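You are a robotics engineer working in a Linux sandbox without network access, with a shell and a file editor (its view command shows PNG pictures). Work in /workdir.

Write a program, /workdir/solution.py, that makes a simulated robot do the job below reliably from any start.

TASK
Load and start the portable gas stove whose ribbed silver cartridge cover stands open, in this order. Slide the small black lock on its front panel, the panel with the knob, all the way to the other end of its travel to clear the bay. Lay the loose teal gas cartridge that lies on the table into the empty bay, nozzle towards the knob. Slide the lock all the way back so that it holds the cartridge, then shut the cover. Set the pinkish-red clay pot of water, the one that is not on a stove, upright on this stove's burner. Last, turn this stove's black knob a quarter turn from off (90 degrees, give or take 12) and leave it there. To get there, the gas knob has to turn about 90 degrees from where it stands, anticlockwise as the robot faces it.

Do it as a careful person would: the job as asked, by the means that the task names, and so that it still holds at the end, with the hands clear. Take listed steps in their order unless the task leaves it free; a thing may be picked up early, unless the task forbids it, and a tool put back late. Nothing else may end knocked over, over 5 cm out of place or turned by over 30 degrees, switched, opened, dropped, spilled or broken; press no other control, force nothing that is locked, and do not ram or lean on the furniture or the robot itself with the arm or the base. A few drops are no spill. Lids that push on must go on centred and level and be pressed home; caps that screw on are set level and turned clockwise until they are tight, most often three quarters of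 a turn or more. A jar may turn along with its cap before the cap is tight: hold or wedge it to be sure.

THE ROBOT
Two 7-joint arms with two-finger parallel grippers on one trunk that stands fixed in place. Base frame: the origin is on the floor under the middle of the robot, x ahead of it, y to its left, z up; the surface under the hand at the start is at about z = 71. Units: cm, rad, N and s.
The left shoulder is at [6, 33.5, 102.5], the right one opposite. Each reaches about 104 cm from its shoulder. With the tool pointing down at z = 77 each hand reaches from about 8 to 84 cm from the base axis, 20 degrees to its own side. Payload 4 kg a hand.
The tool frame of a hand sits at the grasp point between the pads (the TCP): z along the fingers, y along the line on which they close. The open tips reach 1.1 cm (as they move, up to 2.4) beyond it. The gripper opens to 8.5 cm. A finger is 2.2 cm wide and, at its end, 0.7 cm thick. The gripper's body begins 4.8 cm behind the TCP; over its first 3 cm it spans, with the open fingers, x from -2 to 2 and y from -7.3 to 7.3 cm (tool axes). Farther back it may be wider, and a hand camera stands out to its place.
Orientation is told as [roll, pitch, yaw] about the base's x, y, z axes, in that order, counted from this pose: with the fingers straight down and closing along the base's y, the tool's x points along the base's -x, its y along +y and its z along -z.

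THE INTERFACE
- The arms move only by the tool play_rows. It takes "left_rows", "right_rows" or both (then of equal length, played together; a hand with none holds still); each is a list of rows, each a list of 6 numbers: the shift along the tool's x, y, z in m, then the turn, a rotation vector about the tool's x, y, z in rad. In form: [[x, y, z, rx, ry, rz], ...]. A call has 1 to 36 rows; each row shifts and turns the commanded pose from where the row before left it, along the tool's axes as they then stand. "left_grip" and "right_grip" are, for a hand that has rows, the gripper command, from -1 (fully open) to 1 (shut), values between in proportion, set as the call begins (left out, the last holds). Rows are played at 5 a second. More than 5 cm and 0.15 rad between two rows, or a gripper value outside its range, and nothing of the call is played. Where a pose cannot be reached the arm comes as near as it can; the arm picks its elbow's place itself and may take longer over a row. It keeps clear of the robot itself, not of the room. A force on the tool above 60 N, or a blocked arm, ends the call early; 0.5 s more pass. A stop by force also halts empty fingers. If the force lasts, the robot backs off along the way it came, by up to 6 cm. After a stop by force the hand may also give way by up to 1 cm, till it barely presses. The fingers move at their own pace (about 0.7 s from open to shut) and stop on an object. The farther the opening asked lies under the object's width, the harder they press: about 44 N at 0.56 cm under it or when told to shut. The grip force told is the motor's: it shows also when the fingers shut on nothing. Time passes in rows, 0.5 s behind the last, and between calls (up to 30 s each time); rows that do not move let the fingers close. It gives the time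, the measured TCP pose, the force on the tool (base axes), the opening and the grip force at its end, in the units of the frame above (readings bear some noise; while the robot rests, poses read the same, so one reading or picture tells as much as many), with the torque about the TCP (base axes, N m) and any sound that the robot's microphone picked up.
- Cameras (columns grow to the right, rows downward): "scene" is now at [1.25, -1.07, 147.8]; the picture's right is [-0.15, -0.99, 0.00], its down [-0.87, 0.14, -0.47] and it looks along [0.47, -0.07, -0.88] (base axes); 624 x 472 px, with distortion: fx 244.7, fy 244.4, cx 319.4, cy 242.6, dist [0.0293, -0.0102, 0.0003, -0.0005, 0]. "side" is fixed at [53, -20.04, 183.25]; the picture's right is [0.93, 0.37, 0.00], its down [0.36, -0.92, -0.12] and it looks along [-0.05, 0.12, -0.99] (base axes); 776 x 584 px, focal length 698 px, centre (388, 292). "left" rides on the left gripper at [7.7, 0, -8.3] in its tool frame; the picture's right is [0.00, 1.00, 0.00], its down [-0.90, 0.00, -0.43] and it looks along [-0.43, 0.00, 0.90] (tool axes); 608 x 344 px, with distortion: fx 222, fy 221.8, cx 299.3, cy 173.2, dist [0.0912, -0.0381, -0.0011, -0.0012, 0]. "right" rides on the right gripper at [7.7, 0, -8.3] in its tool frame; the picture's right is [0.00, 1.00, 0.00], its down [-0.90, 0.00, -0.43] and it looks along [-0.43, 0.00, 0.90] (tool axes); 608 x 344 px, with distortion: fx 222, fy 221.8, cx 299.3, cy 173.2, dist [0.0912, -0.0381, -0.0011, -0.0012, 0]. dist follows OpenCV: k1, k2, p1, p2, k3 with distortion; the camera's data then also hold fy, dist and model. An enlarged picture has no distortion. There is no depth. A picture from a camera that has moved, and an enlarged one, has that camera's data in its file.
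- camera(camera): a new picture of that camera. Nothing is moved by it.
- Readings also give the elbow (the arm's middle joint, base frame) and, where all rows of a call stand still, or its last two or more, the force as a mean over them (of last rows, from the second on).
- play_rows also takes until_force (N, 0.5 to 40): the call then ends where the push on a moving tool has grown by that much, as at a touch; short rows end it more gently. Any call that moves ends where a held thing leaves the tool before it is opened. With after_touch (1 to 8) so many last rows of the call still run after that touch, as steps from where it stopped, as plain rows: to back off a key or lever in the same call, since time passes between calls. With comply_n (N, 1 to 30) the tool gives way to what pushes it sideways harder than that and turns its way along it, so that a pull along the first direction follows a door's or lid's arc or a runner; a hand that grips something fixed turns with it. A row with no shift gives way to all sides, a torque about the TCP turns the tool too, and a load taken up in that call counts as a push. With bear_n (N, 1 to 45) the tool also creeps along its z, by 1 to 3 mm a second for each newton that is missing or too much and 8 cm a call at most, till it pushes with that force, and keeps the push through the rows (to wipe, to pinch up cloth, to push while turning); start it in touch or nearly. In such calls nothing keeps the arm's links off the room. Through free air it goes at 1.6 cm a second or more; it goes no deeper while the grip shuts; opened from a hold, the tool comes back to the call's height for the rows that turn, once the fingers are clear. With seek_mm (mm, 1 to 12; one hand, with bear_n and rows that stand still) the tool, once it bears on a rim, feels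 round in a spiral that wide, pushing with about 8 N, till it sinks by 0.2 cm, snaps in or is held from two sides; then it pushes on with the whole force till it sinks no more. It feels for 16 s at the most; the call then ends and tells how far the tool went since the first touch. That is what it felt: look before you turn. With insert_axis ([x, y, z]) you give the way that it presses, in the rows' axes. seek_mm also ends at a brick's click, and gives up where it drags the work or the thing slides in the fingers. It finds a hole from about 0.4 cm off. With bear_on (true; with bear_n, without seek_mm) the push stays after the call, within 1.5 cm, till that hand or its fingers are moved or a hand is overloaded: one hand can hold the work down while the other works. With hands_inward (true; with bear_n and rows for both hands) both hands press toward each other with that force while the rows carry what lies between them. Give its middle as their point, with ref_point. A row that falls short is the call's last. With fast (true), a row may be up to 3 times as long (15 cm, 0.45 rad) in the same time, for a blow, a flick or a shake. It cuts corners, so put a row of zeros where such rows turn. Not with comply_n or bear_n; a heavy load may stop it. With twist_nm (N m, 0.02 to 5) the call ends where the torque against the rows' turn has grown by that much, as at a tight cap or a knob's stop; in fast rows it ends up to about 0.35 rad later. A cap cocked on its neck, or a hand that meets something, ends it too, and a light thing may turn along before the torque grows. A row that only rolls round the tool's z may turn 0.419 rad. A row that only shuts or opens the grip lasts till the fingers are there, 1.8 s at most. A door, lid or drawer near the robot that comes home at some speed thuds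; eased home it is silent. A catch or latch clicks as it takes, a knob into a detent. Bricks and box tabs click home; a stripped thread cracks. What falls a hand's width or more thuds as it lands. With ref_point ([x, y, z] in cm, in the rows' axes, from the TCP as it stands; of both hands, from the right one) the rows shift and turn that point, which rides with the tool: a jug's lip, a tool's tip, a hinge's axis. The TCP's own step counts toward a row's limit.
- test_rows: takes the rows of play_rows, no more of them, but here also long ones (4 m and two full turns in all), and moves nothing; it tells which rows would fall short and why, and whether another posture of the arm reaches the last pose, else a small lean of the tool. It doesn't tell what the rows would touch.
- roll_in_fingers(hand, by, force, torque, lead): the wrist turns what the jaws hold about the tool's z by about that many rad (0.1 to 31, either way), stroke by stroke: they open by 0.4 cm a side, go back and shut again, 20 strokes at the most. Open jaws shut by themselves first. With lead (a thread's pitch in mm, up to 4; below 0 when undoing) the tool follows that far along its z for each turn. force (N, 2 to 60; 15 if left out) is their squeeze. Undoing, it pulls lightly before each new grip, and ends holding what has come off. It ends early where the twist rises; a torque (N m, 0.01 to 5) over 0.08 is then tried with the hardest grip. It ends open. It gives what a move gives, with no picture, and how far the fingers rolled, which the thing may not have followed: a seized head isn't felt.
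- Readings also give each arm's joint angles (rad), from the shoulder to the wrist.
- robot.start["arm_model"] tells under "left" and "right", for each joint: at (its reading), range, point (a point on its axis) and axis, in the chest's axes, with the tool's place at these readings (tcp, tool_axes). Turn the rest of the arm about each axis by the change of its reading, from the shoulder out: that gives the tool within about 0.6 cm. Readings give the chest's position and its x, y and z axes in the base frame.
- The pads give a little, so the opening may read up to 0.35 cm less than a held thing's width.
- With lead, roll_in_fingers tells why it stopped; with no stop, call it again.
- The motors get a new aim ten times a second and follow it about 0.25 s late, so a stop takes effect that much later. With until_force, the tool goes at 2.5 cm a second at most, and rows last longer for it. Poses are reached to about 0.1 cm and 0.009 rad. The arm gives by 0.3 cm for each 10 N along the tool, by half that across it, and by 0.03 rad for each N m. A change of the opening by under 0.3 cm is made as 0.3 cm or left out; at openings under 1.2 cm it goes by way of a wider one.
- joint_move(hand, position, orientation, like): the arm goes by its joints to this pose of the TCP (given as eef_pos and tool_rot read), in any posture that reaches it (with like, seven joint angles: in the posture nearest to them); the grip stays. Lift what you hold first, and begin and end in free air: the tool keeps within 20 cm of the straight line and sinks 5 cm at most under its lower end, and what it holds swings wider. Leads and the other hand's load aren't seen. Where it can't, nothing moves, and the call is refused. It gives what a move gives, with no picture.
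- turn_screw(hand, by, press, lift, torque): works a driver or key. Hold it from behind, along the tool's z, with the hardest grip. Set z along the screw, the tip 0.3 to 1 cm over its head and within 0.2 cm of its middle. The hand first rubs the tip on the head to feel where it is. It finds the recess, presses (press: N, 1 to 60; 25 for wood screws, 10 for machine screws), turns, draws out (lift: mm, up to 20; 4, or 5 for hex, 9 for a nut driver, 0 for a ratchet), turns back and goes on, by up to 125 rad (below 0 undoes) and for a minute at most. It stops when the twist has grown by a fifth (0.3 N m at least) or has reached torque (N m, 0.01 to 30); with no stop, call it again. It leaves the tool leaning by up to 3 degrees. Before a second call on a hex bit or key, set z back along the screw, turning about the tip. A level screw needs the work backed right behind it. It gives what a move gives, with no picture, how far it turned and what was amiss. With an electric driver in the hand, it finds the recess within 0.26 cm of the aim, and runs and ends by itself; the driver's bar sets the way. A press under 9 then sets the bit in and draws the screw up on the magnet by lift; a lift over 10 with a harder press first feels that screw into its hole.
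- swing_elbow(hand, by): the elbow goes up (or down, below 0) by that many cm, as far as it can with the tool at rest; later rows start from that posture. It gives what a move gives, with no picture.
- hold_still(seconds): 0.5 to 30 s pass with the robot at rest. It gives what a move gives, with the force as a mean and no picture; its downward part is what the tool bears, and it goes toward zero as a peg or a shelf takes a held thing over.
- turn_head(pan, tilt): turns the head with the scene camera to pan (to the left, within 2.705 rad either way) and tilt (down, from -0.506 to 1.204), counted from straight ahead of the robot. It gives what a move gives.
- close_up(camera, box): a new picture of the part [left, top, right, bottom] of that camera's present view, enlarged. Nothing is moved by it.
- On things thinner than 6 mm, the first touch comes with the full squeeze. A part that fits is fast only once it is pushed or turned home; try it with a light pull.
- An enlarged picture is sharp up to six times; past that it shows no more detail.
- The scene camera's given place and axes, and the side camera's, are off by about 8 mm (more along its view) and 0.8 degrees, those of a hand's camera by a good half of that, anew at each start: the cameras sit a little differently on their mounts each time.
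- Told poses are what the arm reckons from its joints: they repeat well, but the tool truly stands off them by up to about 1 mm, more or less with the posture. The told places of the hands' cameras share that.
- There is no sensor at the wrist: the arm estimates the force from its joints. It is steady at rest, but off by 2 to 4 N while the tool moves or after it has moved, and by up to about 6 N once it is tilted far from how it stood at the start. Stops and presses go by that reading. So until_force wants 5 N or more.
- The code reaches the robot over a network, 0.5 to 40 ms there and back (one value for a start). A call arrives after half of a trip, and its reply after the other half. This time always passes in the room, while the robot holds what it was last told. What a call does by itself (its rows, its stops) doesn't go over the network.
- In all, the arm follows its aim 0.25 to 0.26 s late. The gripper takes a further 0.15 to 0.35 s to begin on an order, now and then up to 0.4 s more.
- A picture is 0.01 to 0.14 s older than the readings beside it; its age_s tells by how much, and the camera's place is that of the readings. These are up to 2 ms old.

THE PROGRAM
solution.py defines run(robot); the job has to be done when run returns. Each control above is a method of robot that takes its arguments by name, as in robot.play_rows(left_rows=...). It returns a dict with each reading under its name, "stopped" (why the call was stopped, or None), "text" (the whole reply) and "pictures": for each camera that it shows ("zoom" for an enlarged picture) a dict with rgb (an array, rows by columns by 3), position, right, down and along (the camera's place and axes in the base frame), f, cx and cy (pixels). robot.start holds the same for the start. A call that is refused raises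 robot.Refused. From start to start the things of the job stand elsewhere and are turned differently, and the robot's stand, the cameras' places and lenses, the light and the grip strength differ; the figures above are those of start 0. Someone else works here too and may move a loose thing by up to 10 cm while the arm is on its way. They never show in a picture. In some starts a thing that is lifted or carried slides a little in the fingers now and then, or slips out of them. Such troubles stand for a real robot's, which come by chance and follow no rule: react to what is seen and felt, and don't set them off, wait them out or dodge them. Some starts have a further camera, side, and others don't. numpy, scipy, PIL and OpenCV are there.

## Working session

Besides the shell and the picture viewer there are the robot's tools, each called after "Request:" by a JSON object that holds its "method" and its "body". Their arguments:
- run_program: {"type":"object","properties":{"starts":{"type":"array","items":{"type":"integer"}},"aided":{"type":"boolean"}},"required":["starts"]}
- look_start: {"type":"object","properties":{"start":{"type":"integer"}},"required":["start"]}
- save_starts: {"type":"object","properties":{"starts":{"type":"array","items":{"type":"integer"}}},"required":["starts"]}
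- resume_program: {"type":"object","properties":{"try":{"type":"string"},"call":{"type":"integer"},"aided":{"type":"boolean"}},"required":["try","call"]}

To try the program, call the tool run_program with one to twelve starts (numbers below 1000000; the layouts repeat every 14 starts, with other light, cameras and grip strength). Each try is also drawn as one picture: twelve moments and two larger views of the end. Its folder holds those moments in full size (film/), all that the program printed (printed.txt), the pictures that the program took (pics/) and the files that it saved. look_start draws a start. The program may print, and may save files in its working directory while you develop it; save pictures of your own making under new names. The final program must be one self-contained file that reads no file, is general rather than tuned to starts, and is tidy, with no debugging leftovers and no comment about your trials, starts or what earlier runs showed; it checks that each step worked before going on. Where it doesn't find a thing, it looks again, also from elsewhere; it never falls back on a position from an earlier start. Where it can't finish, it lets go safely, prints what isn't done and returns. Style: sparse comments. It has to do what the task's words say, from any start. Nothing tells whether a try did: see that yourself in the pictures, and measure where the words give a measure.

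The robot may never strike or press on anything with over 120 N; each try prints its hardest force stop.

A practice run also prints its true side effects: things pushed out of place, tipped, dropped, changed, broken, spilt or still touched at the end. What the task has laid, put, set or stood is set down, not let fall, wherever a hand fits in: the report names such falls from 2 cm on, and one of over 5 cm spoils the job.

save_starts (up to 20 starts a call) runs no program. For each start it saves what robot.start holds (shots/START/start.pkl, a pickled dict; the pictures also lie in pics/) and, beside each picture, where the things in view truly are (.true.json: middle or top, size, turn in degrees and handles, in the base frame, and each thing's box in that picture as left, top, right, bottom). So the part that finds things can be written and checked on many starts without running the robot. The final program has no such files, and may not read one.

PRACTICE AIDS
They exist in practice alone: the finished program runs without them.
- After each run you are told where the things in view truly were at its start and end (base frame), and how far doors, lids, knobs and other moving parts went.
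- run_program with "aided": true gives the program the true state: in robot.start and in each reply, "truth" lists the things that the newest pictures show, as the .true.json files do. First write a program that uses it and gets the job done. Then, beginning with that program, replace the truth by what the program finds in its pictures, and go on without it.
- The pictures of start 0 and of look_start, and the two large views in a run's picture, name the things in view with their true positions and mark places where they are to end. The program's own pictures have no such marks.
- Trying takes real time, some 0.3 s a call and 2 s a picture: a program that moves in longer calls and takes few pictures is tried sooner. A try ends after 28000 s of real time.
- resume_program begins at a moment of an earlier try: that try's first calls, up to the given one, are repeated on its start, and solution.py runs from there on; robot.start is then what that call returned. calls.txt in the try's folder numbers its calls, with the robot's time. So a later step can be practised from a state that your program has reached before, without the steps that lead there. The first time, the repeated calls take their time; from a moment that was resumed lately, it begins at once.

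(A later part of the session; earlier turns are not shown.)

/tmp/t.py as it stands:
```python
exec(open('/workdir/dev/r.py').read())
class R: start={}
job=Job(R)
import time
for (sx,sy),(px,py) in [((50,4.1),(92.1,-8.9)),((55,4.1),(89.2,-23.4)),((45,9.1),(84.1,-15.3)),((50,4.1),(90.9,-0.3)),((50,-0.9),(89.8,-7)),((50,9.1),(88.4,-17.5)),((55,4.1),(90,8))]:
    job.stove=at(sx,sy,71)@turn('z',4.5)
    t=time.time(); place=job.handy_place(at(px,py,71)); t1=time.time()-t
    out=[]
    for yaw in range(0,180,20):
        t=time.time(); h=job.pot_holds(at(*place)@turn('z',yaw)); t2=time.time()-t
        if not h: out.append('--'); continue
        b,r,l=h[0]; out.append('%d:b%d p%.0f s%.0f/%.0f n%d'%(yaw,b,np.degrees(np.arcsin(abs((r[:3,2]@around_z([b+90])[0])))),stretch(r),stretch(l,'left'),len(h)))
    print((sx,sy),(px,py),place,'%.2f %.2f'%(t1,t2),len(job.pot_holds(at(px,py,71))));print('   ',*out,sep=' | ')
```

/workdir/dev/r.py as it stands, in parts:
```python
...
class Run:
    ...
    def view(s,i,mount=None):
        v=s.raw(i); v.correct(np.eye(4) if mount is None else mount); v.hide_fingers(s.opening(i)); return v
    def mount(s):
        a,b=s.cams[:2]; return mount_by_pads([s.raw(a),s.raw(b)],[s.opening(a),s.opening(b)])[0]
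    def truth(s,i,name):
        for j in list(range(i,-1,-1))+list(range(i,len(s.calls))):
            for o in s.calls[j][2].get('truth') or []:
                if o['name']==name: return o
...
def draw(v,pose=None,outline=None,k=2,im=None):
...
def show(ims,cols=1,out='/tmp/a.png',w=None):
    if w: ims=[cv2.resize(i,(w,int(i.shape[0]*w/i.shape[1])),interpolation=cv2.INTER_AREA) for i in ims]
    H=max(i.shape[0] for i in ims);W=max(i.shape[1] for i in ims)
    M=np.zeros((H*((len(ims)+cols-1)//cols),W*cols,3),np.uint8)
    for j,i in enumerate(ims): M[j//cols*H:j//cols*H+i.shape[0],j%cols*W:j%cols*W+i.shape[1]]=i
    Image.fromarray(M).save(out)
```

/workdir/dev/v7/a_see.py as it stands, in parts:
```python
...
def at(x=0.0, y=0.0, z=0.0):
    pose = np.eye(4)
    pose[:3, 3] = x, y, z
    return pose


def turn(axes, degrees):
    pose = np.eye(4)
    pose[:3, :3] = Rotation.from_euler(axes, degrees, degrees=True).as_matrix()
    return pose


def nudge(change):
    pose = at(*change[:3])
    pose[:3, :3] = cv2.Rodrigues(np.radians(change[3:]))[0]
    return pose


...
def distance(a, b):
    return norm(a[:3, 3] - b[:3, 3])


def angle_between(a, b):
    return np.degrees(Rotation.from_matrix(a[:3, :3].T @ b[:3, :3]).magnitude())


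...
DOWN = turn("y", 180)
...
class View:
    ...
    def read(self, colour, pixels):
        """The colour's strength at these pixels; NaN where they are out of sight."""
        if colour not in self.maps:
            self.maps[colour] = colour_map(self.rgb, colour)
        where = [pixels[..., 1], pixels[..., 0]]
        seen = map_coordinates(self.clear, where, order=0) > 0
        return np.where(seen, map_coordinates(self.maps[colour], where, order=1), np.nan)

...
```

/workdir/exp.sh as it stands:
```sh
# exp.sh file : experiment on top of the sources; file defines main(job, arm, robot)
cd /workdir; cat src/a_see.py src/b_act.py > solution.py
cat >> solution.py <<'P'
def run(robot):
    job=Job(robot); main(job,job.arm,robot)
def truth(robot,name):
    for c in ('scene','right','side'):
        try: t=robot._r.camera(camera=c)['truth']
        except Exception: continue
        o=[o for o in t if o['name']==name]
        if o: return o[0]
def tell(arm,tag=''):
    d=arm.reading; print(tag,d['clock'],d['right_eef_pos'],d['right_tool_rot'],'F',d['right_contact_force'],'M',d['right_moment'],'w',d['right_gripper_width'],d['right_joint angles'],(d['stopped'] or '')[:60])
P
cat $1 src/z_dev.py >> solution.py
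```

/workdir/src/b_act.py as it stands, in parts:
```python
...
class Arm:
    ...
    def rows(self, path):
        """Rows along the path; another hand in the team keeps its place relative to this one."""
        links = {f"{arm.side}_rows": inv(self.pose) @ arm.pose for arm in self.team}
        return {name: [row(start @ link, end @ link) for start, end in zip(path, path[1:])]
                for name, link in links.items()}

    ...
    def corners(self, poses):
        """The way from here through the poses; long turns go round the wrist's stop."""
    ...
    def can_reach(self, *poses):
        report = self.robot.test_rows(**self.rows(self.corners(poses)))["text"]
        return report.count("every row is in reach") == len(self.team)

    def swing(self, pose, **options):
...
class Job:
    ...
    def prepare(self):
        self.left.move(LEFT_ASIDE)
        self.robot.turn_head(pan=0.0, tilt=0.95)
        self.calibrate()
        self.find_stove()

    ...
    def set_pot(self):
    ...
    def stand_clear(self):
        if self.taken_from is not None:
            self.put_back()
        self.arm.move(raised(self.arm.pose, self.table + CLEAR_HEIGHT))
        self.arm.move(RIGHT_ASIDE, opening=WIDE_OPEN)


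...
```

```bash
cd /workdir; sed -i 's/(outreach(ends) < 61) \& (outreach(ends, "left") < 79)/(outreach(ends) < 58) \& (outreach(ends, "left") < 77)/' src/b_act.py; cat > /tmp/e.py <<'P'
def main(job,arm,robot):
    job.prepare()
    job.set_pot()
    job.stand_clear()
P
sh exp.sh /tmp/e.py; python /tmp/t.py | cut -c1-260
```

```text
(50, 4.1) (92.1, -8.9) [ 62.1 -18.9  71. ] 0.01 0.09 0
    | 0:b100 p0 s60/63 n10 | 20:b100 p0 s60/63 n10 | 40:b100 p0 s60/63 n10 | 60:b120 p10 s61/58 n10 | 80:b130 p20 s60/58 n5 | 100:b50 p30 s35/63 n1 | 120:b60 p30 s35/59 n5 | 140:b80 p20 s43/59 n10 | 160:b100 p0 s60/63 n10
(55, 4.1) (89.2, -23.4) [ 61.2 -19.4  71. ] 0.01 0.09 0
    | 0:b100 p0 s59/62 n10 | 20:b100 p0 s59/62 n10 | 40:b100 p0 s59/62 n10 | 60:b120 p10 s60/57 n10 | 80:b130 p20 s59/58 n7 | 100:b50 p30 s34/62 n3 | 120:b70 p20 s39/61 n7 | 140:b90 p10 s50/61 n10 | 160:b100 p0 s59/62 n10
(45, 9.1) (84.1, -15.3) [ 61.1 -16.3  71. ] 0.01 0.09 0
    | 0:b100 p0 s58/61 n10 | 20:b100 p0 s58/61 n10 | 40:b100 p0 s58/61 n10 | 60:b120 p10 s60/55 n10 | 80:b130 p10 s63/55 n8 | 100:b50 p30 s35/61 n5 | 120:b70 p20 s39/59 n8 | 140:b80 p10 s47/61 n10 | 160:b100 p0 s58/61 n10
(50, 4.1) (90.9, -0.3) [ 61.9 -18.3  71. ] 0.01 0.09 0
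    | 0:b100 p0 s59/62 n10 | 20:b100 p0 s59/62 n10 | 40:b100 p0 s59/62 n10 | 60:b120 p10 s61/57 n10 | 80:b130 p20 s60/58 n6 | 100:b50 p30 s35/62 n3 | 120:b70 p20 s40/61 n7 | 140:b90 p10 s51/61 n10 | 160:b100 p0 s59/62 n10
(50, -0.9) (89.8, -7) [ 55.8 -25.   71. ] 0.01 0.09 0
    | 0:b110 p0 s57/60 n10 | 20:b110 p0 s57/60 n10 | 40:b110 p0 s57/60 n10 | 60:b120 p0 s60/59 n10 | 80:b140 p10 s61/60 n10 | 100:b150 p10 s63/62 n5 | 120:b70 p20 s34/60 n8 | 140:b80 p10 s42/62 n10 | 160:b100 p0 s54/62 n10
(50, 9.1) (88.4, -17.5) [ 61.4 -17.5  71. ] 0.01 0.09 0
    | 0:b100 p0 s59/62 n10 | 20:b100 p0 s59/62 n10 | 40:b100 p0 s59/62 n10 | 60:b120 p10 s60/56 n10 | 80:b130 p20 s59/57 n7 | 100:b50 p30 s35/61 n4 | 120:b70 p20 s39/60 n7 | 140:b90 p10 s50/60 n10 | 160:b100 p0 s59/62 n10
(55, 4.1) (90, 8) [90. -2. 71.] 0.01 0.09 0
    | -- | -- | -- | -- | -- | -- | -- | -- | --
```

Request:
{"method": "resume_program", "body": {"try": "058_start407", "call": 80, "aided": true}}

```text
start 407: the program crashed; ended at 202 s after 59 calls; force stops 0; side effects: pot is still touched; picture: runs/059_start407/film.png
truly, at the start (base frame, cm): cartridge lock middle [38.9, 11.1, 78.2], slid to 4.2 (shut 0.0, open 4.2); gas cartridge middle [47.8, -12.0, 74.2], turned -90.0 degrees; first stove cartridge bay top [46.1, 9.2, 72.9], turned -86.0 degrees; cartridge cover middle [46.8, 0.8, 77.3], turned to 100.0 degrees (shut 0.0, open 100.0); clay pot middle [84.1, -15.3, 74.5], turned 48.0 degrees; first stove burner top [43.7, 26.2, 80.9], turned -86.0 degrees; gas knob middle [31.0, 7.9, 76.1], turned to 0.0 degrees (shut 0.0, open 100.0); wind guard middle [43.7, 26.2, 80.9], turned -86.0 degrees; gas stove middle [44.0, 21.4, 76.0], turned -86.0 degrees; folded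 hand towel middle [41.1, 48.1, 72.2], its own corners [[31.7, 53.3, 71.3], [31.6, 52.5, 71.9], [30.7, 51.6, 72.4], [32.3, 53.3, 73.0]], 27% lying open
truly, at the end (base frame, cm): cartridge lock middle [38.9, 11.1, 78.2], slid to 4.2 (shut 0.0, open 4.2); gas cartridge middle [46.2, 9.6, 76.2], turned -86.0 degrees; first stove cartridge bay top [46.1, 9.2, 72.9], turned -86.0 degrees; cartridge cover middle [46.2, 7.7, 78.9], turned to -0.0 degrees (shut 0.0, open 100.0); clay pot middle [62.8, -18.1, 74.5], turned 55.0 degrees; first stove burner top [43.7, 26.2, 80.9], turned -86.0 degrees; gas knob middle [31.0, 7.9, 76.1], turned to 0.0 degrees (shut 0.0, open 100.0); gas stove middle [44.0, 21.4, 76.0], turned -86.0 degrees; wind guard middle [43.7, 26.2, 80.9], turned -86.0 degrees
truly, parts that move: cartridge lock slides from 0 (shut) to 42 (open) mm: 42 at the start, -0 to 42 on the way, 42 at the end; cartridge cover turns from 0 (shut) to 100 (open) degrees: 100 at the start, -0 to 100 on the way, -0 at the end; gas knob turns from 0 (shut) to 100 (open) degrees: 0 at the start, 0 to 0 on the way, 0 at the end
Traceback (most recent call last):
  File "solution.py", line 1360, in run
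    try: _run(rec)
         ~~~~^^^^^
  File "solution.py", line 1293, in run
    job=Job(robot); main(job,job.arm,robot)
                    ~~~~^^^^^^^^^^^^^^^^^^^
  File "solution.py", line 1304, in main
    job.set_pot()
    ~~~~~~~~~~~^^
  File "solution.py", line 1324, in g
    try: r=f(*a,**k)
           ~^^^^^^^^
  File "solution.py", line 1201, in set_pot
    self.carry_pot(pot, holds)
    ~~~~~~~~~~~~~~^^^^^^^^^^^^
  File "solution.py", line 1324, in g
    try: r=f(*a,**k)
           ~^^^^^^^^
  File "solution.py", line 1179, in carry_pot
    raise Unfinished("the burner is out of the hands' reach")
<run_path>.Unfinished: the burner is out of the hands' reach
```

```bash
cd /workdir; Q=1 W=330 ./lg 059_start407 "== prepare" 140
```

```text
137.5 #23 == prepare None
137.5 #24   camera scene
142.0 #26   rows 19 {g -1.0} [74.17, -17.64, 98.88] F [0.3, 0.9, 0.3] w 8.53 q [0.0, 0.9, -0.6, 0.8, 0.6, 1.3, 2.9] 
142.0 #27   camera right
142.0 #27 see_pot [83.97 -15.18 70.97 | 0.0 0.0 47.6]
142.0 #27 == view_pot [83.97 -15.18 70.97 | 0.0 0.0 47.6]
142.0 #27 == find_pot [83.97 -15.18 70.97 | 0.0 0.0 47.6]
142.0 #27 == handy_place [61.97, -19.18, 70.97]
148.3 #30   rows 24 {g 0.10} [71.8, -13.06, 93.98] F [2.8, 0.0, -0.9] w 3.8 q [0.3, 0.8, -0.1, 1.2, 0.4, 0.9, 0.8] 
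149.8 #31   rows 5  [71.91, -13.03, 84.1] F [2.8, 3.1, -1.2] w 3.8 q [0.3, 0.9, -0.1, 1.3, 0.4, 0.7, 0.7] 
149.8 #32   camera right
149.8 #32 fit_pose ([84.23 -15.27 71.03 | 0.0 0.0 48.4] 0.87)
149.8 #32 == pot_still_there True
154.5 #33   rows 13 {uf: 9} [75.31, -13.7, 75.96] F [1.6, 0.3, 1.7] w 3.8 q [0.3, 1.0, -0.1, 1.2, 0.4, 0.6, 0.7] 
154.5 #34   camera right
154.5 #34 fit_pose ([84.17 -15.22 71.22 | 0.0 0.0 47.8] 0.81)
154.5 #34 == pot_still_there True
155.9 #35   rows 1 {g 1.0} [75.27, -13.77, 75.83] F [2.7, -1.3, 1.8] w 0.84 q [0.3, 1.1, -0.1, 1.2, 0.4, 0.6, 0.7] 
155.9 #35 == take_pot True
161.1 #36   rows 23  [53.44, -17.61, 75.75] F [5.6, 2.2, 2.4] w 0.75 q [0.7, 0.8, 0.4, 2.1, 0.5, 0.0, 0.4] 
163.0 #37   rows 1 {g 0.10} [53.43, -17.63, 75.78] F [1.7, 1.6, -1.7] w 3.83 q [0.7, 0.8, 0.3, 2.1, 0.5, 0.0, 0.4] 
165.4 #38   rows 9  [49.75, -17.05, 83.84] F [2.0, 2.8, -0.8] w 3.83 q [0.7, 0.5, 0.3, 2.1, 0.5, 0.2, 0.4] 
165.4 #38 == let_go None
165.4 #38 == tow_pot None
166.9 #39   rows 5  [49.76, -17.04, 94.08] F [0.4, 2.5, -0.5] w 3.83 q [0.6, 0.3, 0.2, 2.0, 0.4, 0.6, 0.6] 
172.5 #41   rows 25 {g -1.0} [60.86, -20.05, 101.79] F [1.3, 1.1, -1.0] w 8.53 q [0.1, 0.8, -0.4, 0.9, 0.3, 1.6, 2.9] 
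172.5 #42   camera right pot=([62.9, -18.2, 74.5], 55.0, 0)
172.5 #42 see_pot [62.66 -18.14 70.96 | 0.0 0.0 54.8]
172.5 #42 == view_pot [62.66 -18.14 70.96 | 0.0 0.0 54.8]
180.8 #46   rows 36 {g 0.10} [65.23, -29.49, 94.11] F [2.0, 1.9, 0.8] w 3.83 q [-0.1, 0.7, 0.1, 1.2, -0.4, 1.3, 0.6] 
181.8 #47   rows 2 {g 0.10} [65.21, -29.63, 94.09] F [1.5, 1.7, -0.1] w 3.83 q [-0.1, 0.7, 0.1, 1.2, -0.4, 1.3, 0.6] 
183.3 #48   rows 5  [65.13, -29.52, 84.17] F [2.7, 2.9, 0.0] w 3.83 q [-0.1, 0.8, 0.1, 1.3, -0.5, 1.0, 0.7] 
183.3 #49   camera right
183.3 #49 fit_pose ([62.79 -18.10 70.93 | 0.0 0.0 55.7] 0.95)
183.3 #49 == pot_still_there True
188.0 #50   rows 13 {uf: 9} [65.6, -26.44, 75.92] F [0.6, 2.6, 1.1] w 3.83 q [-0.1, 1.0, 0.0, 1.3, -0.5, 0.9, 0.8] 
188.0 #51   camera right
188.0 #51 fit_pose ([62.76 -18.04 71.03 | 0.0 0.0 57.3] 0.81)
188.0 #51 == pot_still_there True
189.4 #52   rows 1 {g 1.0} [65.63, -26.5, 75.89] F [1.1, -0.1, 0.9] w 0.99 q [-0.0, 1.0, 0.0, 1.3, -0.5, 0.9, 0.7] 
189.4 #52 == take_pot True
195.4 #53   LEFT 27 [57.42, -7.75, 84.37] F [-0.2, 1.8, -2.2] M [-0.37, -0.02, -0.1] w 3.77 q [0.4, 0.8, -0.4, 1.4, 0.5, 0.6, -1.4] 
200.1 #54   LEFT 13 [59.64, -9.91, 75.86] F [0.3, 1.8, 0.6] M [-0.21, 0.06, -0.06] w 3.77 q [0.5, 1.0, -0.4, 1.3, 0.6, 0.5, -1.5] 
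201.4 #55   LEFT 1 [59.67, -9.73, 75.79] F [-0.4, 4.2, -0.4] M [-0.27, 0.02, 0.17] w 1.04 q [0.5, 1.0, -0.4, 1.3, 0.6, 0.5, -1.5] 
201.4 #55 == join_left_hand True
201.4 #56   TEST every row is in reach
201.4 #57   TEST every row is in reach
201.4 #58   TEST every row is in reach
201.4 #59   TEST every row is in reach
```

```bash
cd /workdir; python - <<'P'
p='src/b_act.py'; s=open(p).read()
a='''        report = self.robot.test_rows(**self.rows(self.corners(poses)))["text"]
        return report.count("every row is in reach") == len(self.team)
'''
assert a in s
s=s.replace(a,'''        return "every row is in reach" in self.robot.test_rows(**self.rows(self.corners(poses)))["text"]
''')
open(p,'w').write(s)
P
cat > /tmp/e.py <<'P'
def main(job,arm,robot):
    job.prepare()
    print(robot.test_rows(left_rows=[[0,0,0.01,0,0,0]],right_rows=[[-1,0,0,0,0,0]])['text'])
    print(robot.test_rows(right_rows=[[0,0,0.01,0,0,0]],left_rows=[[1.5,0,0,0,0,0]])['text'])
    job.set_pot()
    job.stand_clear()
P
sh exp.sh /tmp/e.py
```

```text
(no output)
```

Request:
{"method": "resume_program", "body": {"try": "058_start407", "call": 80, "aided": true}}

```text
start 407: the program ran to its end; ended at 391 s after 148 calls; force stops 0; side effects: none; picture: runs/060_start407/film.png
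truly, at the start (base frame, cm): cartridge lock middle [38.9, 11.1, 78.2], slid to 4.2 (shut 0.0, open 4.2); gas cartridge middle [47.8, -12.0, 74.2], turned -90.0 degrees; first stove cartridge bay top [46.1, 9.2, 72.9], turned -86.0 degrees; cartridge cover middle [46.8, 0.8, 77.3], turned to 100.0 degrees (shut 0.0, open 100.0); clay pot middle [84.1, -15.3, 74.5], turned 48.0 degrees; first stove burner top [43.7, 26.2, 80.9], turned -86.0 degrees; gas knob middle [31.0, 7.9, 76.1], turned to 0.0 degrees (shut 0.0, open 100.0); wind guard middle [43.7, 26.2, 80.9], turned -86.0 degrees; gas stove middle [44.0, 21.4, 76.0], turned -86.0 degrees; folded hand towel middle [41.1, 48.1, 72.2], its own corners [[31.7, 53.3, 71.3], [31.6, 52.5, 71.9], [30.7, 51.6, 72.4], [32.3, 53.3, 73.0]], 27% lying open
truly, at the end (base frame, cm): cartridge lock middle [38.9, 11.1, 78.2], slid to 4.2 (shut 0.0, open 4.2); gas cartridge middle [46.2, 9.6, 76.2], turned -86.0 degrees; first stove cartridge bay top [46.1, 9.2, 72.9], turned -86.0 degrees; cartridge cover middle [46.2, 7.7, 78.9], turned to -0.0 degrees (shut 0.0, open 100.0); clay pot middle [43.6, 25.7, 84.4], turned 3.0 degrees; first stove burner top [43.7, 26.2, 80.9], turned -86.0 degrees; gas knob middle [31.0, 7.9, 76.1], turned to 0.0 degrees (shut 0.0, open 100.0); wind guard middle [43.7, 26.2, 80.9], turned -86.0 degrees; wooden pestle middle [43.1, 72.2, 85.1], turned -100.0 degrees; folded hand towel middle [41.1, 48.1, 72.2], its own corners [[31.7, 53.3, 71.3], [31.6, 52.5, 71.9], [30.7, 51.6, 72.4], [32.3, 53.3, 73.0]], 27% lying open; gas stove middle [44.0, 21.4, 76.0], turned -86.0 degrees
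truly, parts that move: cartridge lock slides from 0 (shut) to 42 (open) mm: 42 at the start, 42 to 42 on the way, 42 at the end; cartridge cover turns from 0 (shut) to 100 (open) degrees: 100 at the start, -0 to 100 on the way, -0 at the end; gas knob turns from 0 (shut) to 100 (open) degrees: 0 at the start, 0 to 0 on the way, 0 at the end
right hand would fall short: row 1 (row 1: joint 4 at its end (1 is at the shoulder); short by 74.6 cm and 0.0 rad; no clear posture reaches the last pose from here)
left hand would fall short: row 1 (row 1: joint 6 at its end (1 is at the shoulder); short by 101.6 cm and 0.0 rad; no clear posture reaches the last pose from here)
```

```bash
cd /workdir; Q=1 W=330 ./lg 060_start407 "== take_pot" 140 | sed -n '/== view_pot/,$p'
```

```text
171.9 #44 == view_pot [62.41 -18.39 70.93 | 0.0 0.0 54.5]
180.4 #48   rows 36 {g 0.10} [66.3, -29.38, 94.02] F [2.5, 2.3, 1.5] w 3.83 q [-0.1, 0.9, 0.1, 0.8, -0.4, 1.6, 0.5] 
181.1 #49   rows 1 {g 0.10} [66.3, -29.36, 94.05] F [2.1, 2.4, 1.5] w 3.83 q [-0.1, 0.9, 0.1, 0.8, -0.4, 1.6, 0.5] 
182.6 #50   rows 5  [66.38, -29.28, 84.37] F [1.5, -0.2, 2.1] w 3.83 q [-0.0, 1.0, 0.1, 1.0, -0.4, 1.3, 0.6] 
182.6 #51   camera right
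182.6 #51 fit_pose ([62.48 -18.29 70.90 | 0.0 0.0 54.7] 0.97)
182.6 #51 == pot_still_there True
187.3 #52   rows 13 {uf: 9} [65.39, -26.68, 75.88] F [0.6, 2.4, 0.9] w 3.83 q [-0.0, 1.1, 0.1, 1.1, -0.4, 1.1, 0.6] 
187.3 #53   camera right
187.3 #53 fit_pose ([62.42 -18.23 71.03 | 0.0 0.0 54.9] 0.84)
187.3 #53 == pot_still_there True
188.8 #54   rows 1 {g 1.0} [65.41, -26.75, 75.86] F [1.1, -0.1, 0.2] w 0.99 q [-0.0, 1.1, 0.1, 1.1, -0.4, 1.1, 0.6] 
188.8 #54 == take_pot True
194.7 #55   LEFT 27 [58.59, -7.49, 84.44] F [-1.5, 0.2, -0.6] M [-0.16, -0.06, 0.12] w 3.8 q [0.3, 0.9, -0.5, 1.3, 0.3, 0.8, -1.2] 
199.4 #56   LEFT 13 [59.39, -10.08, 75.89] F [0.1, 1.8, 0.5] M [-0.36, 0.22, -0.13] w 3.8 q [0.4, 1.1, -0.5, 1.2, 0.4, 0.7, -1.2] 
200.6 #57   LEFT 1 [59.39, -9.97, 75.84] F [-0.2, 4.0, 0.4] M [-0.37, 0.45, 0.16] w 0.99 q [0.4, 1.1, -0.5, 1.2, 0.4, 0.7, -1.2] 
200.6 #57 == join_left_hand True
200.6 #58   TEST every row is in reach
202.5 #59   rows 7  [65.41, -26.7, 77.67] F [-0.6, -1.3, -2.8] w 0.99 q [-0.0, 1.0, 0.1, 1.1, -0.4, 1.2, 0.6] 
202.5 #59   LEFT 7 [59.48, -9.83, 77.65] F [1.8, 5.2, -7.2] M [-0.46, 0.38, 0.25] w 0.93 q [0.4, 1.1, -0.5, 1.2, 0.4, 0.7, -1.2] 
202.5 #60   camera right pot=([62.7, -18.3, 76.2], 54.0, 1)
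202.5 #60 pot_in_hand [0.08 -0.38 0.74 | -2.0 1.2 -0.2]
202.5 #60 == carry_pot None
204.3 #61   rows 5 {uf: 10} [65.61, -27.21, 76.12] F [-2.5, -1.9, -1.7] w 1.04 q [-0.0, 1.1, 0.1, 1.0, -0.4, 1.2, 0.6] 
204.3 #61   LEFT 5 [59.61, -10.36, 76.93] F [0.4, 4.6, -6.5] M [0.09, 0.09, 0.37] w 0.93 q [0.4, 1.1, -0.5, 1.1, 0.4, 0.8, -1.2] 
205.9 #62   rows 1 {g 0.10, 'left_grip': 0.107981220657277} [65.6, -27.22, 76.18] F [1.0, 1.4, -0.5] w 3.8 q [-0.0, 1.1, 0.1, 1.0, -0.4, 1.2, 0.6] 
205.9 #62   LEFT 1 [59.6, -10.38, 76.96] F [-1.6, 0.7, -2.1] M [-0.3, -0.28, 0.08] w 3.77 q [0.4, 1.1, -0.5, 1.1, 0.4, 0.8, -1.2] 
208.3 #63   rows 9  [66.9, -30.13, 84.64] F [1.2, 0.5, 0.7] w 3.8 q [-0.1, 1.0, 0.1, 0.9, -0.4, 1.4, 0.6] 
210.6 #64   LEFT 9 [58.85, -8.26, 85.82] F [1.1, -0.7, -1.9] M [-0.14, 0.28, -0.19] w 3.77 q [0.3, 0.9, -0.5, 1.1, 0.3, 0.9, -1.1] 
216.4 #65   LEFT 26 [35.02, 45.02, 112.05] F [0.5, -0.9, -1.7] M [0.06, 0.22, -0.07] w 3.77 q [-1.4, 0.0, -1.0, 1.6, 0.0, 1.5, 1.4] 
216.4 #65 == let_go None
216.4 #65 == put_back None
217.9 #66   rows 5  [66.87, -30.13, 93.99] F [0.4, 1.6, -0.5] w 3.8 q [-0.1, 1.0, 0.1, 0.7, -0.4, 1.7, 0.5] 
225.7 #68   rows 36 {g -1.0} [33.75, 23.31, 107.2] F [1.6, 1.6, -0.5] w 8.47 q [1.1, 0.7, -0.3, 0.8, 0.5, 1.5, 1.9] 
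226.8 #69   rows 3 {g -1.0} [33.44, 23.88, 107.4] F [1.9, 1.9, -2.1] w 8.47 q [1.1, 0.7, -0.3, 0.8, 0.5, 1.5, 1.9] 
226.8 #70   camera right pot=([62.6, -18.5, 74.5], 54.0, 0)
226.8 #70 see_pot None
226.8 #70 == view_pot None
226.8 #71   camera scene
232.3 #73   rows 24  [49.96, -35.98, 102.84] F [0.4, 3.7, 1.6] w 8.47 q [-0.4, 0.4, -0.4, 1.5, 0.2, 1.3, 3.1] 
233.7 #74   turn_head {'pan': -0.5, 'tilt': 0.95}
233.7 #75   camera scene
235.9 #77   rows 8 {g -1.0} [60.5, -20.09, 101.89] F [2.0, 2.4, 2.7] w 8.47 q [0.0, 0.8, -0.5, 0.9, 0.3, 1.6, 2.9] 
235.9 #78   camera right
235.9 #78 see_pot [62.49 -18.44 70.97 | 0.0 0.0 54.2]
235.9 #78 == view_pot [62.49 -18.44 70.97 | 0.0 0.0 54.2]
235.9 #78 == find_pot [62.49 -18.44 70.97 | 0.0 0.0 54.2]
244.3 #82   rows 36 {g 0.10} [66.5, -29.36, 93.98] F [-0.6, 3.6, 2.9] w 3.8 q [-0.1, 0.9, 0.1, 0.8, -0.4, 1.6, 0.5] 
245.1 #83   rows 1 {g 0.10} [66.49, -29.34, 93.97] F [-0.6, 3.6, 2.8] w 3.8 q [-0.1, 0.9, 0.1, 0.8, -0.4, 1.6, 0.5] 
246.6 #84   rows 5  [66.54, -29.47, 84.35] F [0.2, 0.9, 1.4] w 3.8 q [-0.1, 1.0, 0.1, 1.0, -0.4, 1.3, 0.6] 
246.6 #85   camera right
246.6 #85 fit_pose ([62.53 -18.34 70.91 | 0.0 0.0 54.5] 0.94)
246.6 #85 == pot_still_there True
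251.3 #86   rows 13 {uf: 9} [65.46, -26.71, 75.91] F [1.5, 2.8, 2.3] w 3.8 q [-0.0, 1.1, 0.0, 1.1, -0.4, 1.1, 0.6] 
251.3 #87   camera right
251.3 #87 fit_pose ([62.52 -18.26 71.04 | 0.0 0.0 54.6] 0.81)
251.3 #87 == pot_still_there True
252.7 #88   rows 1 {g 1.0} [65.49, -26.78, 75.9] F [1.5, 0.2, 2.1] w 0.99 q [-0.0, 1.1, 0.0, 1.1, -0.4, 1.1, 0.6] 
252.7 #88 == take_pot True
258.7 #89   LEFT 27 [58.66, -7.45, 84.26] F [1.2, 0.5, -0.6] M [-0.2, 0.16, -0.02] w 3.77 q [0.3, 0.9, -0.5, 1.3, 0.3, 0.8, -1.1] 
263.3 #90   LEFT 13 [59.44, -10.06, 75.81] F [-1.5, -1.6, -1.4] M [-0.09, -0.1, 0.13] w 3.77 q [0.4, 1.1, -0.5, 1.2, 0.4, 0.7, -1.2] 
264.8 #91   LEFT 1 [59.52, -9.96, 75.79] F [-0.3, 0.5, -1.5] M [-0.16, -0.04, 0.51] w 0.99 q [0.4, 1.1, -0.5, 1.2, 0.3, 0.7, -1.2] 
264.8 #91 == join_left_hand True
264.8 #92   TEST every row is in reach
266.8 #93   rows 7  [65.45, -26.69, 77.72] F [-0.4, -0.5, -2.7] w 0.99 q [-0.0, 1.0, 0.0, 1.1, -0.4, 1.2, 0.6] 
266.8 #93   LEFT 7 [59.6, -9.9, 77.78] F [2.1, 2.4, -5.6] M [-0.25, 0.18, 0.64] w 0.99 q [0.4, 1.0, -0.5, 1.2, 0.3, 0.7, -1.2] 
266.8 #94   camera right pot=([62.7, -18.2, 76.4], 53.0, 1)
266.8 #94 pot_in_hand [-0.01 -0.38 0.67 | -1.3 1.7 0.1]
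270.9 #95   rows 17  [65.74, -27.25, 95.78] F [-2.7, 0.7, -2.5] w 0.99 q [-0.0, 0.9, 0.0, 0.8, -0.3, 1.6, 0.4] 
270.9 #95   LEFT 17 [59.56, -10.58, 96.2] F [3.3, 1.8, -4.4] M [-0.37, 0.23, 0.15] w 0.99 q [0.4, 0.9, -0.5, 0.9, 0.3, 1.2, -1.2] 
270.9 #96   camera right pot=([62.8, -18.8, 94.7], 54.0, 2)
270.9 #96 pot_in_hand [0.00 -0.43 1.25 | 3.2 -0.8 0.1]
272.3 #97   rows 4  [65.66, -27.46, 96.22] F [-2.5, 0.5, -2.7] w 0.99 q [-0.0, 0.8, 0.1, 0.9, -0.3, 1.5, 0.5] 
272.3 #97   LEFT 4 [59.79, -10.71, 95.35] F [4.4, 1.6, -6.3] M [-0.23, 0.17, 0.41] w 0.99 q [0.4, 0.8, -0.5, 1.1, 0.3, 1.0, -1.1] 
272.3 #97 == carry_pot None
282.1 #98   rows 35 {uf: 10} [65.81, -27.52, 76.69] F [-0.7, -1.2, -2.2] w 0.99 q [-0.0, 1.0, 0.1, 1.1, -0.3, 1.1, 0.6] 
282.1 #98   LEFT 35 [59.9, -10.75, 75.68] F [3.8, 1.9, -5.2] M [-0.29, 0.49, 0.34] w 0.99 q [0.4, 1.1, -0.5, 1.2, 0.3, 0.6, -1.2] 
284.3 #99   rows 1 {g 0.10, 'left_grip': 0.107981220657277} [65.78, -27.55, 76.59] F [1.0, 0.1, 0.6] w 3.77 q [-0.0, 1.0, 0.1, 1.1, -0.3, 1.1, 0.6] 
284.3 #99   LEFT 1 [59.94, -10.78, 75.72] F [1.1, 0.7, -0.7] M [-0.3, 0.17, -0.13] w 3.83 q [0.4, 1.1, -0.5, 1.2, 0.3, 0.6, -1.2] 
286.6 #100   rows 9  [66.51, -29.69, 85.48] F [-0.2, -0.1, 1.4] w 3.77 q [-0.0, 0.9, 0.1, 1.0, -0.3, 1.3, 0.5] 
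289.0 #101   LEFT 9 [58.59, -7.7, 84.13] F [0.2, 1.1, -1.1] M [-0.39, -0.01, -0.21] w 3.83 q [0.3, 0.9, -0.5, 1.3, 0.3, 0.7, -1.1] 
294.9 #102   LEFT 27 [35.24, 45.16, 111.83] F [-0.9, -0.8, 0.3] M [0.05, -0.08, -0.04] w 3.8 q [-1.5, 0.1, -1.2, 1.6, 0.1, 1.5, 1.4] 
294.9 #102 == let_go None
294.9 #102 == put_back None
296.5 #103   rows 5  [66.46, -29.65, 94.02] F [1.6, 0.9, 0.6] w 3.77 q [-0.0, 0.9, 0.1, 0.9, -0.3, 1.5, 0.5] 
304.2 #105   rows 36 {g -1.0} [33.32, 23.57, 107.35] F [3.4, 2.1, -0.6] w 8.53 q [1.1, 0.7, -0.4, 0.9, 0.6, 1.5, 1.9] 
305.2 #106   rows 2 {g -1.0} [33.23, 23.69, 107.4] F [3.6, 1.4, -0.8] w 8.53 q [1.1, 0.7, -0.4, 0.9, 0.6, 1.5, 1.9] 
305.2 #107   camera right pot=([63.2, -19.3, 74.5], 53.0, 0)
305.2 #107 see_pot None
305.2 #107 == view_pot None
305.2 #108   camera scene
310.7 #110   rows 24  [50.05, -36.02, 103.07] F [-0.2, 2.2, -0.3] w 8.53 q [-0.4, 0.4, -0.4, 1.5, 0.2, 1.3, 3.1] 
311.7 #111   turn_head {'pan': -0.5, 'tilt': 0.95}
311.7 #112   camera scene
313.9 #114   rows 8 {g -1.0} [61.34, -20.78, 101.86] F [0.3, 0.7, -1.0] w 8.53 q [0.0, 0.8, -0.5, 0.9, 0.3, 1.7, 2.9] 
313.9 #115   camera right
313.9 #115 see_pot [63.01 -19.23 70.97 | 0.0 0.0 52.6]
313.9 #115 == view_pot [63.01 -19.23 70.97 | 0.0 0.0 52.6]
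313.9 #115 == find_pot [63.01 -19.23 70.97 | 0.0 0.0 52.6]
322.4 #119   rows 36 {g 0.10} [65.53, -30.68, 94.06] F [1.6, 2.7, -2.2] w 3.8 q [-0.1, 0.8, 0.0, 1.2, -0.4, 1.3, 0.6] 
323.4 #120   rows 2 {g 0.10} [65.61, -30.68, 94.08] F [1.7, 2.6, -1.8] w 3.8 q [-0.1, 0.8, 0.0, 1.2, -0.4, 1.3, 0.6] 
324.9 #121   rows 5  [65.44, -30.65, 84.27] F [2.6, 1.3, 0.3] w 3.8 q [-0.1, 0.9, 0.0, 1.3, -0.4, 1.1, 0.7] 
324.9 #122   camera right
324.9 #122 fit_pose ([63.12 -19.11 70.94 | 0.0 0.0 52.8] 0.96)
324.9 #122 == pot_still_there True
329.6 #123   rows 13 {uf: 9} [66.08, -27.64, 75.83] F [0.7, 2.1, 1.9] w 3.8 q [-0.1, 1.0, 0.0, 1.3, -0.5, 0.9, 0.7] 
329.6 #124   camera right
329.6 #124 fit_pose ([63.10 -19.04 71.02 | 0.0 0.0 53.9] 0.85)
329.6 #124 == pot_still_there True
331.0 #125   rows 1 {g 1.0} [66.05, -27.66, 75.85] F [-0.9, 1.5, 3.2] w 0.96 q [-0.1, 1.0, 0.0, 1.3, -0.5, 0.9, 0.7] 
331.0 #125 == take_pot True
337.0 #126   LEFT 27 [57.49, -8.76, 84.09] F [0.0, 0.8, -1.6] M [-0.3, -0.24, 0.27] w 3.8 q [0.4, 0.8, -0.4, 1.4, 0.5, 0.6, -1.4] 
341.6 #127   LEFT 13 [60.08, -10.91, 75.86] F [-0.9, 1.3, 0.3] M [-0.36, 0.08, 0.1] w 3.8 q [0.5, 1.0, -0.4, 1.3, 0.6, 0.5, -1.4] 
342.9 #128   LEFT 1 [60.24, -10.87, 75.91] F [1.8, -0.2, 0.2] M [-0.5, 0.11, 0.26] w 0.96 q [0.5, 1.0, -0.4, 1.3, 0.5, 0.5, -1.5] 
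342.9 #128 == join_left_hand True
342.9 #129   TEST every row is in reach
344.9 #130   rows 7  [65.98, -27.52, 77.72] F [-1.8, 0.3, -5.7] w 0.96 q [-0.1, 0.9, 0.0, 1.3, -0.5, 0.9, 0.7] 
344.9 #130   LEFT 7 [60.22, -10.67, 78.01] F [0.5, 2.2, -1.9] M [-0.12, -0.05, 0.48] w 0.87 q [0.5, 1.0, -0.4, 1.3, 0.5, 0.6, -1.4] 
344.9 #131   camera right pot=([63.5, -19.0, 76.4], 50.0, 0)
344.9 #131 pot_in_hand [0.31 -0.28 0.06 | 0.6 0.5 0.5]
349.3 #132   rows 17  [65.89, -27.76, 95.12] F [-1.1, 3.1, -4.0] w 0.96 q [-0.1, 0.7, 0.0, 1.1, -0.4, 1.3, 0.6] 
349.3 #132   LEFT 17 [59.53, -11.09, 95.48] F [5.8, -1.0, -5.5] M [0.13, 0.44, 0.64] w 0.87 q [0.5, 0.8, -0.5, 1.1, 0.4, 1.0, -1.4] 
349.3 #133   camera right pot=([63.1, -19.3, 93.8], 52.0, 0)
349.3 #133 pot_in_hand [0.27 -0.31 -0.25 | -0.2 1.7 0.5]
357.2 #134   rows 34  [39.48, 18.35, 95.5] F [3.6, 9.8, -9.6] w 1.13 q [1.3, 0.6, 0.4, 1.4, -0.2, 0.8, -1.3] 
357.2 #134   LEFT 34 [47.42, 34.27, 94.88] F [-1.5, -9.7, -0.5] M [-0.43, 0.46, 0.19] w 0.75 q [-1.0, 0.7, -1.1, 1.7, 0.3, 1.1, 0.2] 
357.2 #135   camera right pot=([43.8, 26.1, 93.7], 4.0, 4)
357.2 #135 pot_in_hand [0.29 -0.18 -0.16 | -3.3 4.0 0.1]
360.7 #136   rows 11  [39.66, 18.54, 88.68] F [2.6, 11.0, -9.2] w 1.16 q [1.2, 0.6, 0.3, 1.6, -0.3, 0.5, -1.2] 
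360.7 #136   LEFT 11 [47.52, 34.47, 88.96] F [-1.5, -9.4, 1.2] M [-0.34, 0.51, 0.46] w 0.75 q [-0.9, 0.7, -1.0, 1.8, 0.4, 0.9, 0.1] 
```

```bash
cd /workdir; cat > /tmp/t.py <<'P'
exec(open('/workdir/dev/r.py').read())
for tag in sys.argv[1:]:
  r=Run(tag)
  for side in ('right','left'):
    def pose(d): return at(*d[side+'_eef_pos'])@turn('xyz',np.degrees(d[side+'_tool_rot']))@DOWN
    aim=pose(r.calls[0][2]); out=[]
    for i,(n,k,d) in enumerate(r.calls):
        if n=='play_rows' and side+'_rows' in k:
            for w in k[side+'_rows']: aim=aim@nudge(np.r_[100*np.array(w[:3]),np.degrees(w[3:])])
            if d['stopped']: aim=pose(d); out.append('S'); continue
            out.append('%d:%.2f/%.1f'%(i,distance(aim,pose(d)),angle_between(aim,pose(d))))
    print(tag,side,*out)
P
python /tmp/t.py 058_start401 060_start407
```

```text
058_start401 right 4:0.06/0.2 5:0.04/0.1 7:0.02/0.1 11:0.02/0.4 14:0.08/0.3 17:0.03/0.2 18:0.04/0.2 20:0.06/0.1 22:0.07/0.2 25:0.03/0.3 26:0.05/0.1 27:0.05/0.1 28:0.27/0.7 29:0.03/0.3 30:0.05/0.3 31:0.09/0.2 33:0.09/0.1 36:0.11/0.4 40:0.10/0.3 41:0.14/0.2 43:0.12/0.2 44:0.14/0.3 S 46:0.02/0.2 47:0.02/0.2 48:0.05/0.2 50:0.06/0.1 53:0.03/0.3 57:0.05/0.1 58:0.09/0.3 60:0.04/0.3 61:0.02/0.3 62:0.07/0.2 64:0.09/0.2 66:0.05/0.3 68:0.04/0.3 70:0.03/0.1 S 72:0.11/0.0 73:0.08/0.0 74:0.02/0.3 76:0.08/0.5 79:0.18/0.2 80:0.20/0.3 81:0.20/0.4 82:0.18/0.8 83:0.20/0.3 84:0.18/0.3 85:0.17/0.4 87:0.10/0.4 90:0.07/0.5 91:0.05/0.4 92:0.08/0.4 93:0.08/0.4 94:0.12/0.3 96:0.09/0.2 100:0.11/0.4 104:0.12/0.3 105:0.09/0.3 107:0.10/0.3 109:0.15/0.9 110:0.13/1.0 111:0.03/0.4 112:0.15/0.2 114:0.06/0.2 116:0.13/0.2 120:0.15/0.5 121:0.09/0.4 123:0.07/0.3 125:0.14/0.6 126:0.06/0.6 128:0.22/0.3 130:0.19/0.3 132:0.19/0.5 S 135:0.13/0.6 136:0.13/0.6 138:0.20/0.2 141:0.08/0.4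 142:0.11/0.7 144:0.08/0.7 146:0.10/0.5 147:0.08/0.5 148:0.04/0.7 149:0.04/0.2 150:0.10/0.6 151:0.10/0.6 153:0.16/0.6 154:0.16/0.5 155:0.15/0.5 156:0.15/0.5 157:0.14/0.5 158:0.15/0.5 160:0.11/0.7 161:0.07/0.4 163:0.09/0.4 165:0.10/0.7 167:0.10/0.6 168:0.33/0.4
058_start401 left 1:0.05/0.0
060_start407 right 4:0.04/0.2 5:0.05/0.2 7:0.05/0.2 11:0.07/0.4 14:0.06/0.3 17:0.10/0.3 18:0.07/0.4 20:0.08/0.4 22:0.10/0.2 28:0.19/0.3 32:0.18/0.4 33:0.19/0.5 35:0.15/0.3 37:0.28/1.1 38:0.14/0.5 39:0.08/0.2 40:0.09/0.2 41:0.05/0.2 43:0.19/0.2 48:0.21/0.2 49:0.18/0.2 50:0.18/0.1 52:0.14/0.3 54:0.17/0.3 59:0.32/0.9 61:0.26/0.9 62:0.22/1.0 63:0.11/0.2 66:0.13/0.3 68:0.13/0.3 69:0.09/0.3 73:0.12/0.3 77:0.16/0.3 82:0.15/0.4 83:0.16/0.3 84:0.21/0.3 86:0.17/0.3 88:0.18/0.4 93:0.33/0.2 95:0.23/0.3 97:0.31/0.4 98:0.29/0.5 99:0.40/0.7 100:0.18/0.4 103:0.17/0.3 105:0.05/0.2 106:0.09/0.4 110:0.17/0.5 114:0.18/0.4 119:0.15/0.2 120:0.12/0.2 121:0.11/0.5 123:0.13/0.2 125:0.12/0.5 130:0.27/0.9 132:0.38/0.7 134:0.46/1.1 136:0.48/1.0 138:0.52/1.0 139:0.68/1.9 140:0.05/0.1 144:0.13/0.4 145:0.09/0.3 147:0.09/0.3 148:0.10/0.3
060_start407 left 1:0.05/0.3 55:0.03/0.0 56:0.04/0.3 57:0.13/1.0 59:0.29/1.1 61:0.31/1.3 62:0.27/1.4 64:0.04/0.2 65:0.08/0.3 89:0.07/0.3 90:0.06/0.2 91:0.15/1.0 93:0.22/0.8 95:0.19/0.9 97:0.11/0.8 98:0.10/0.9 99:0.10/1.6 101:0.03/0.3 102:0.04/0.2 126:0.12/0.3 127:0.05/0.3 128:0.14/1.0 130:0.15/1.0 132:0.05/1.3 134:0.58/1.0 136:0.54/1.0 138:0.53/0.9 139:0.60/1.5 141:0.05/0.1 142:0.12/0.3
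```

```bash
cd /workdir; python - <<'P'
exec(open('dev/r.py').read())
r=Run('060_start407'); m=r.mount()
ims=[]
for i in (53,60,96,131,133,135):
    v=r.view(i,m); o=r.truth(i,'clay pot'); 
    pot=at(*o['centre'])@turn('z',o['yaw'])@at(z=-3.5)
    ims.append(draw(v,pot,pot_outline))
show(ims,2,w=900)
P
```

```text
(no output)
```

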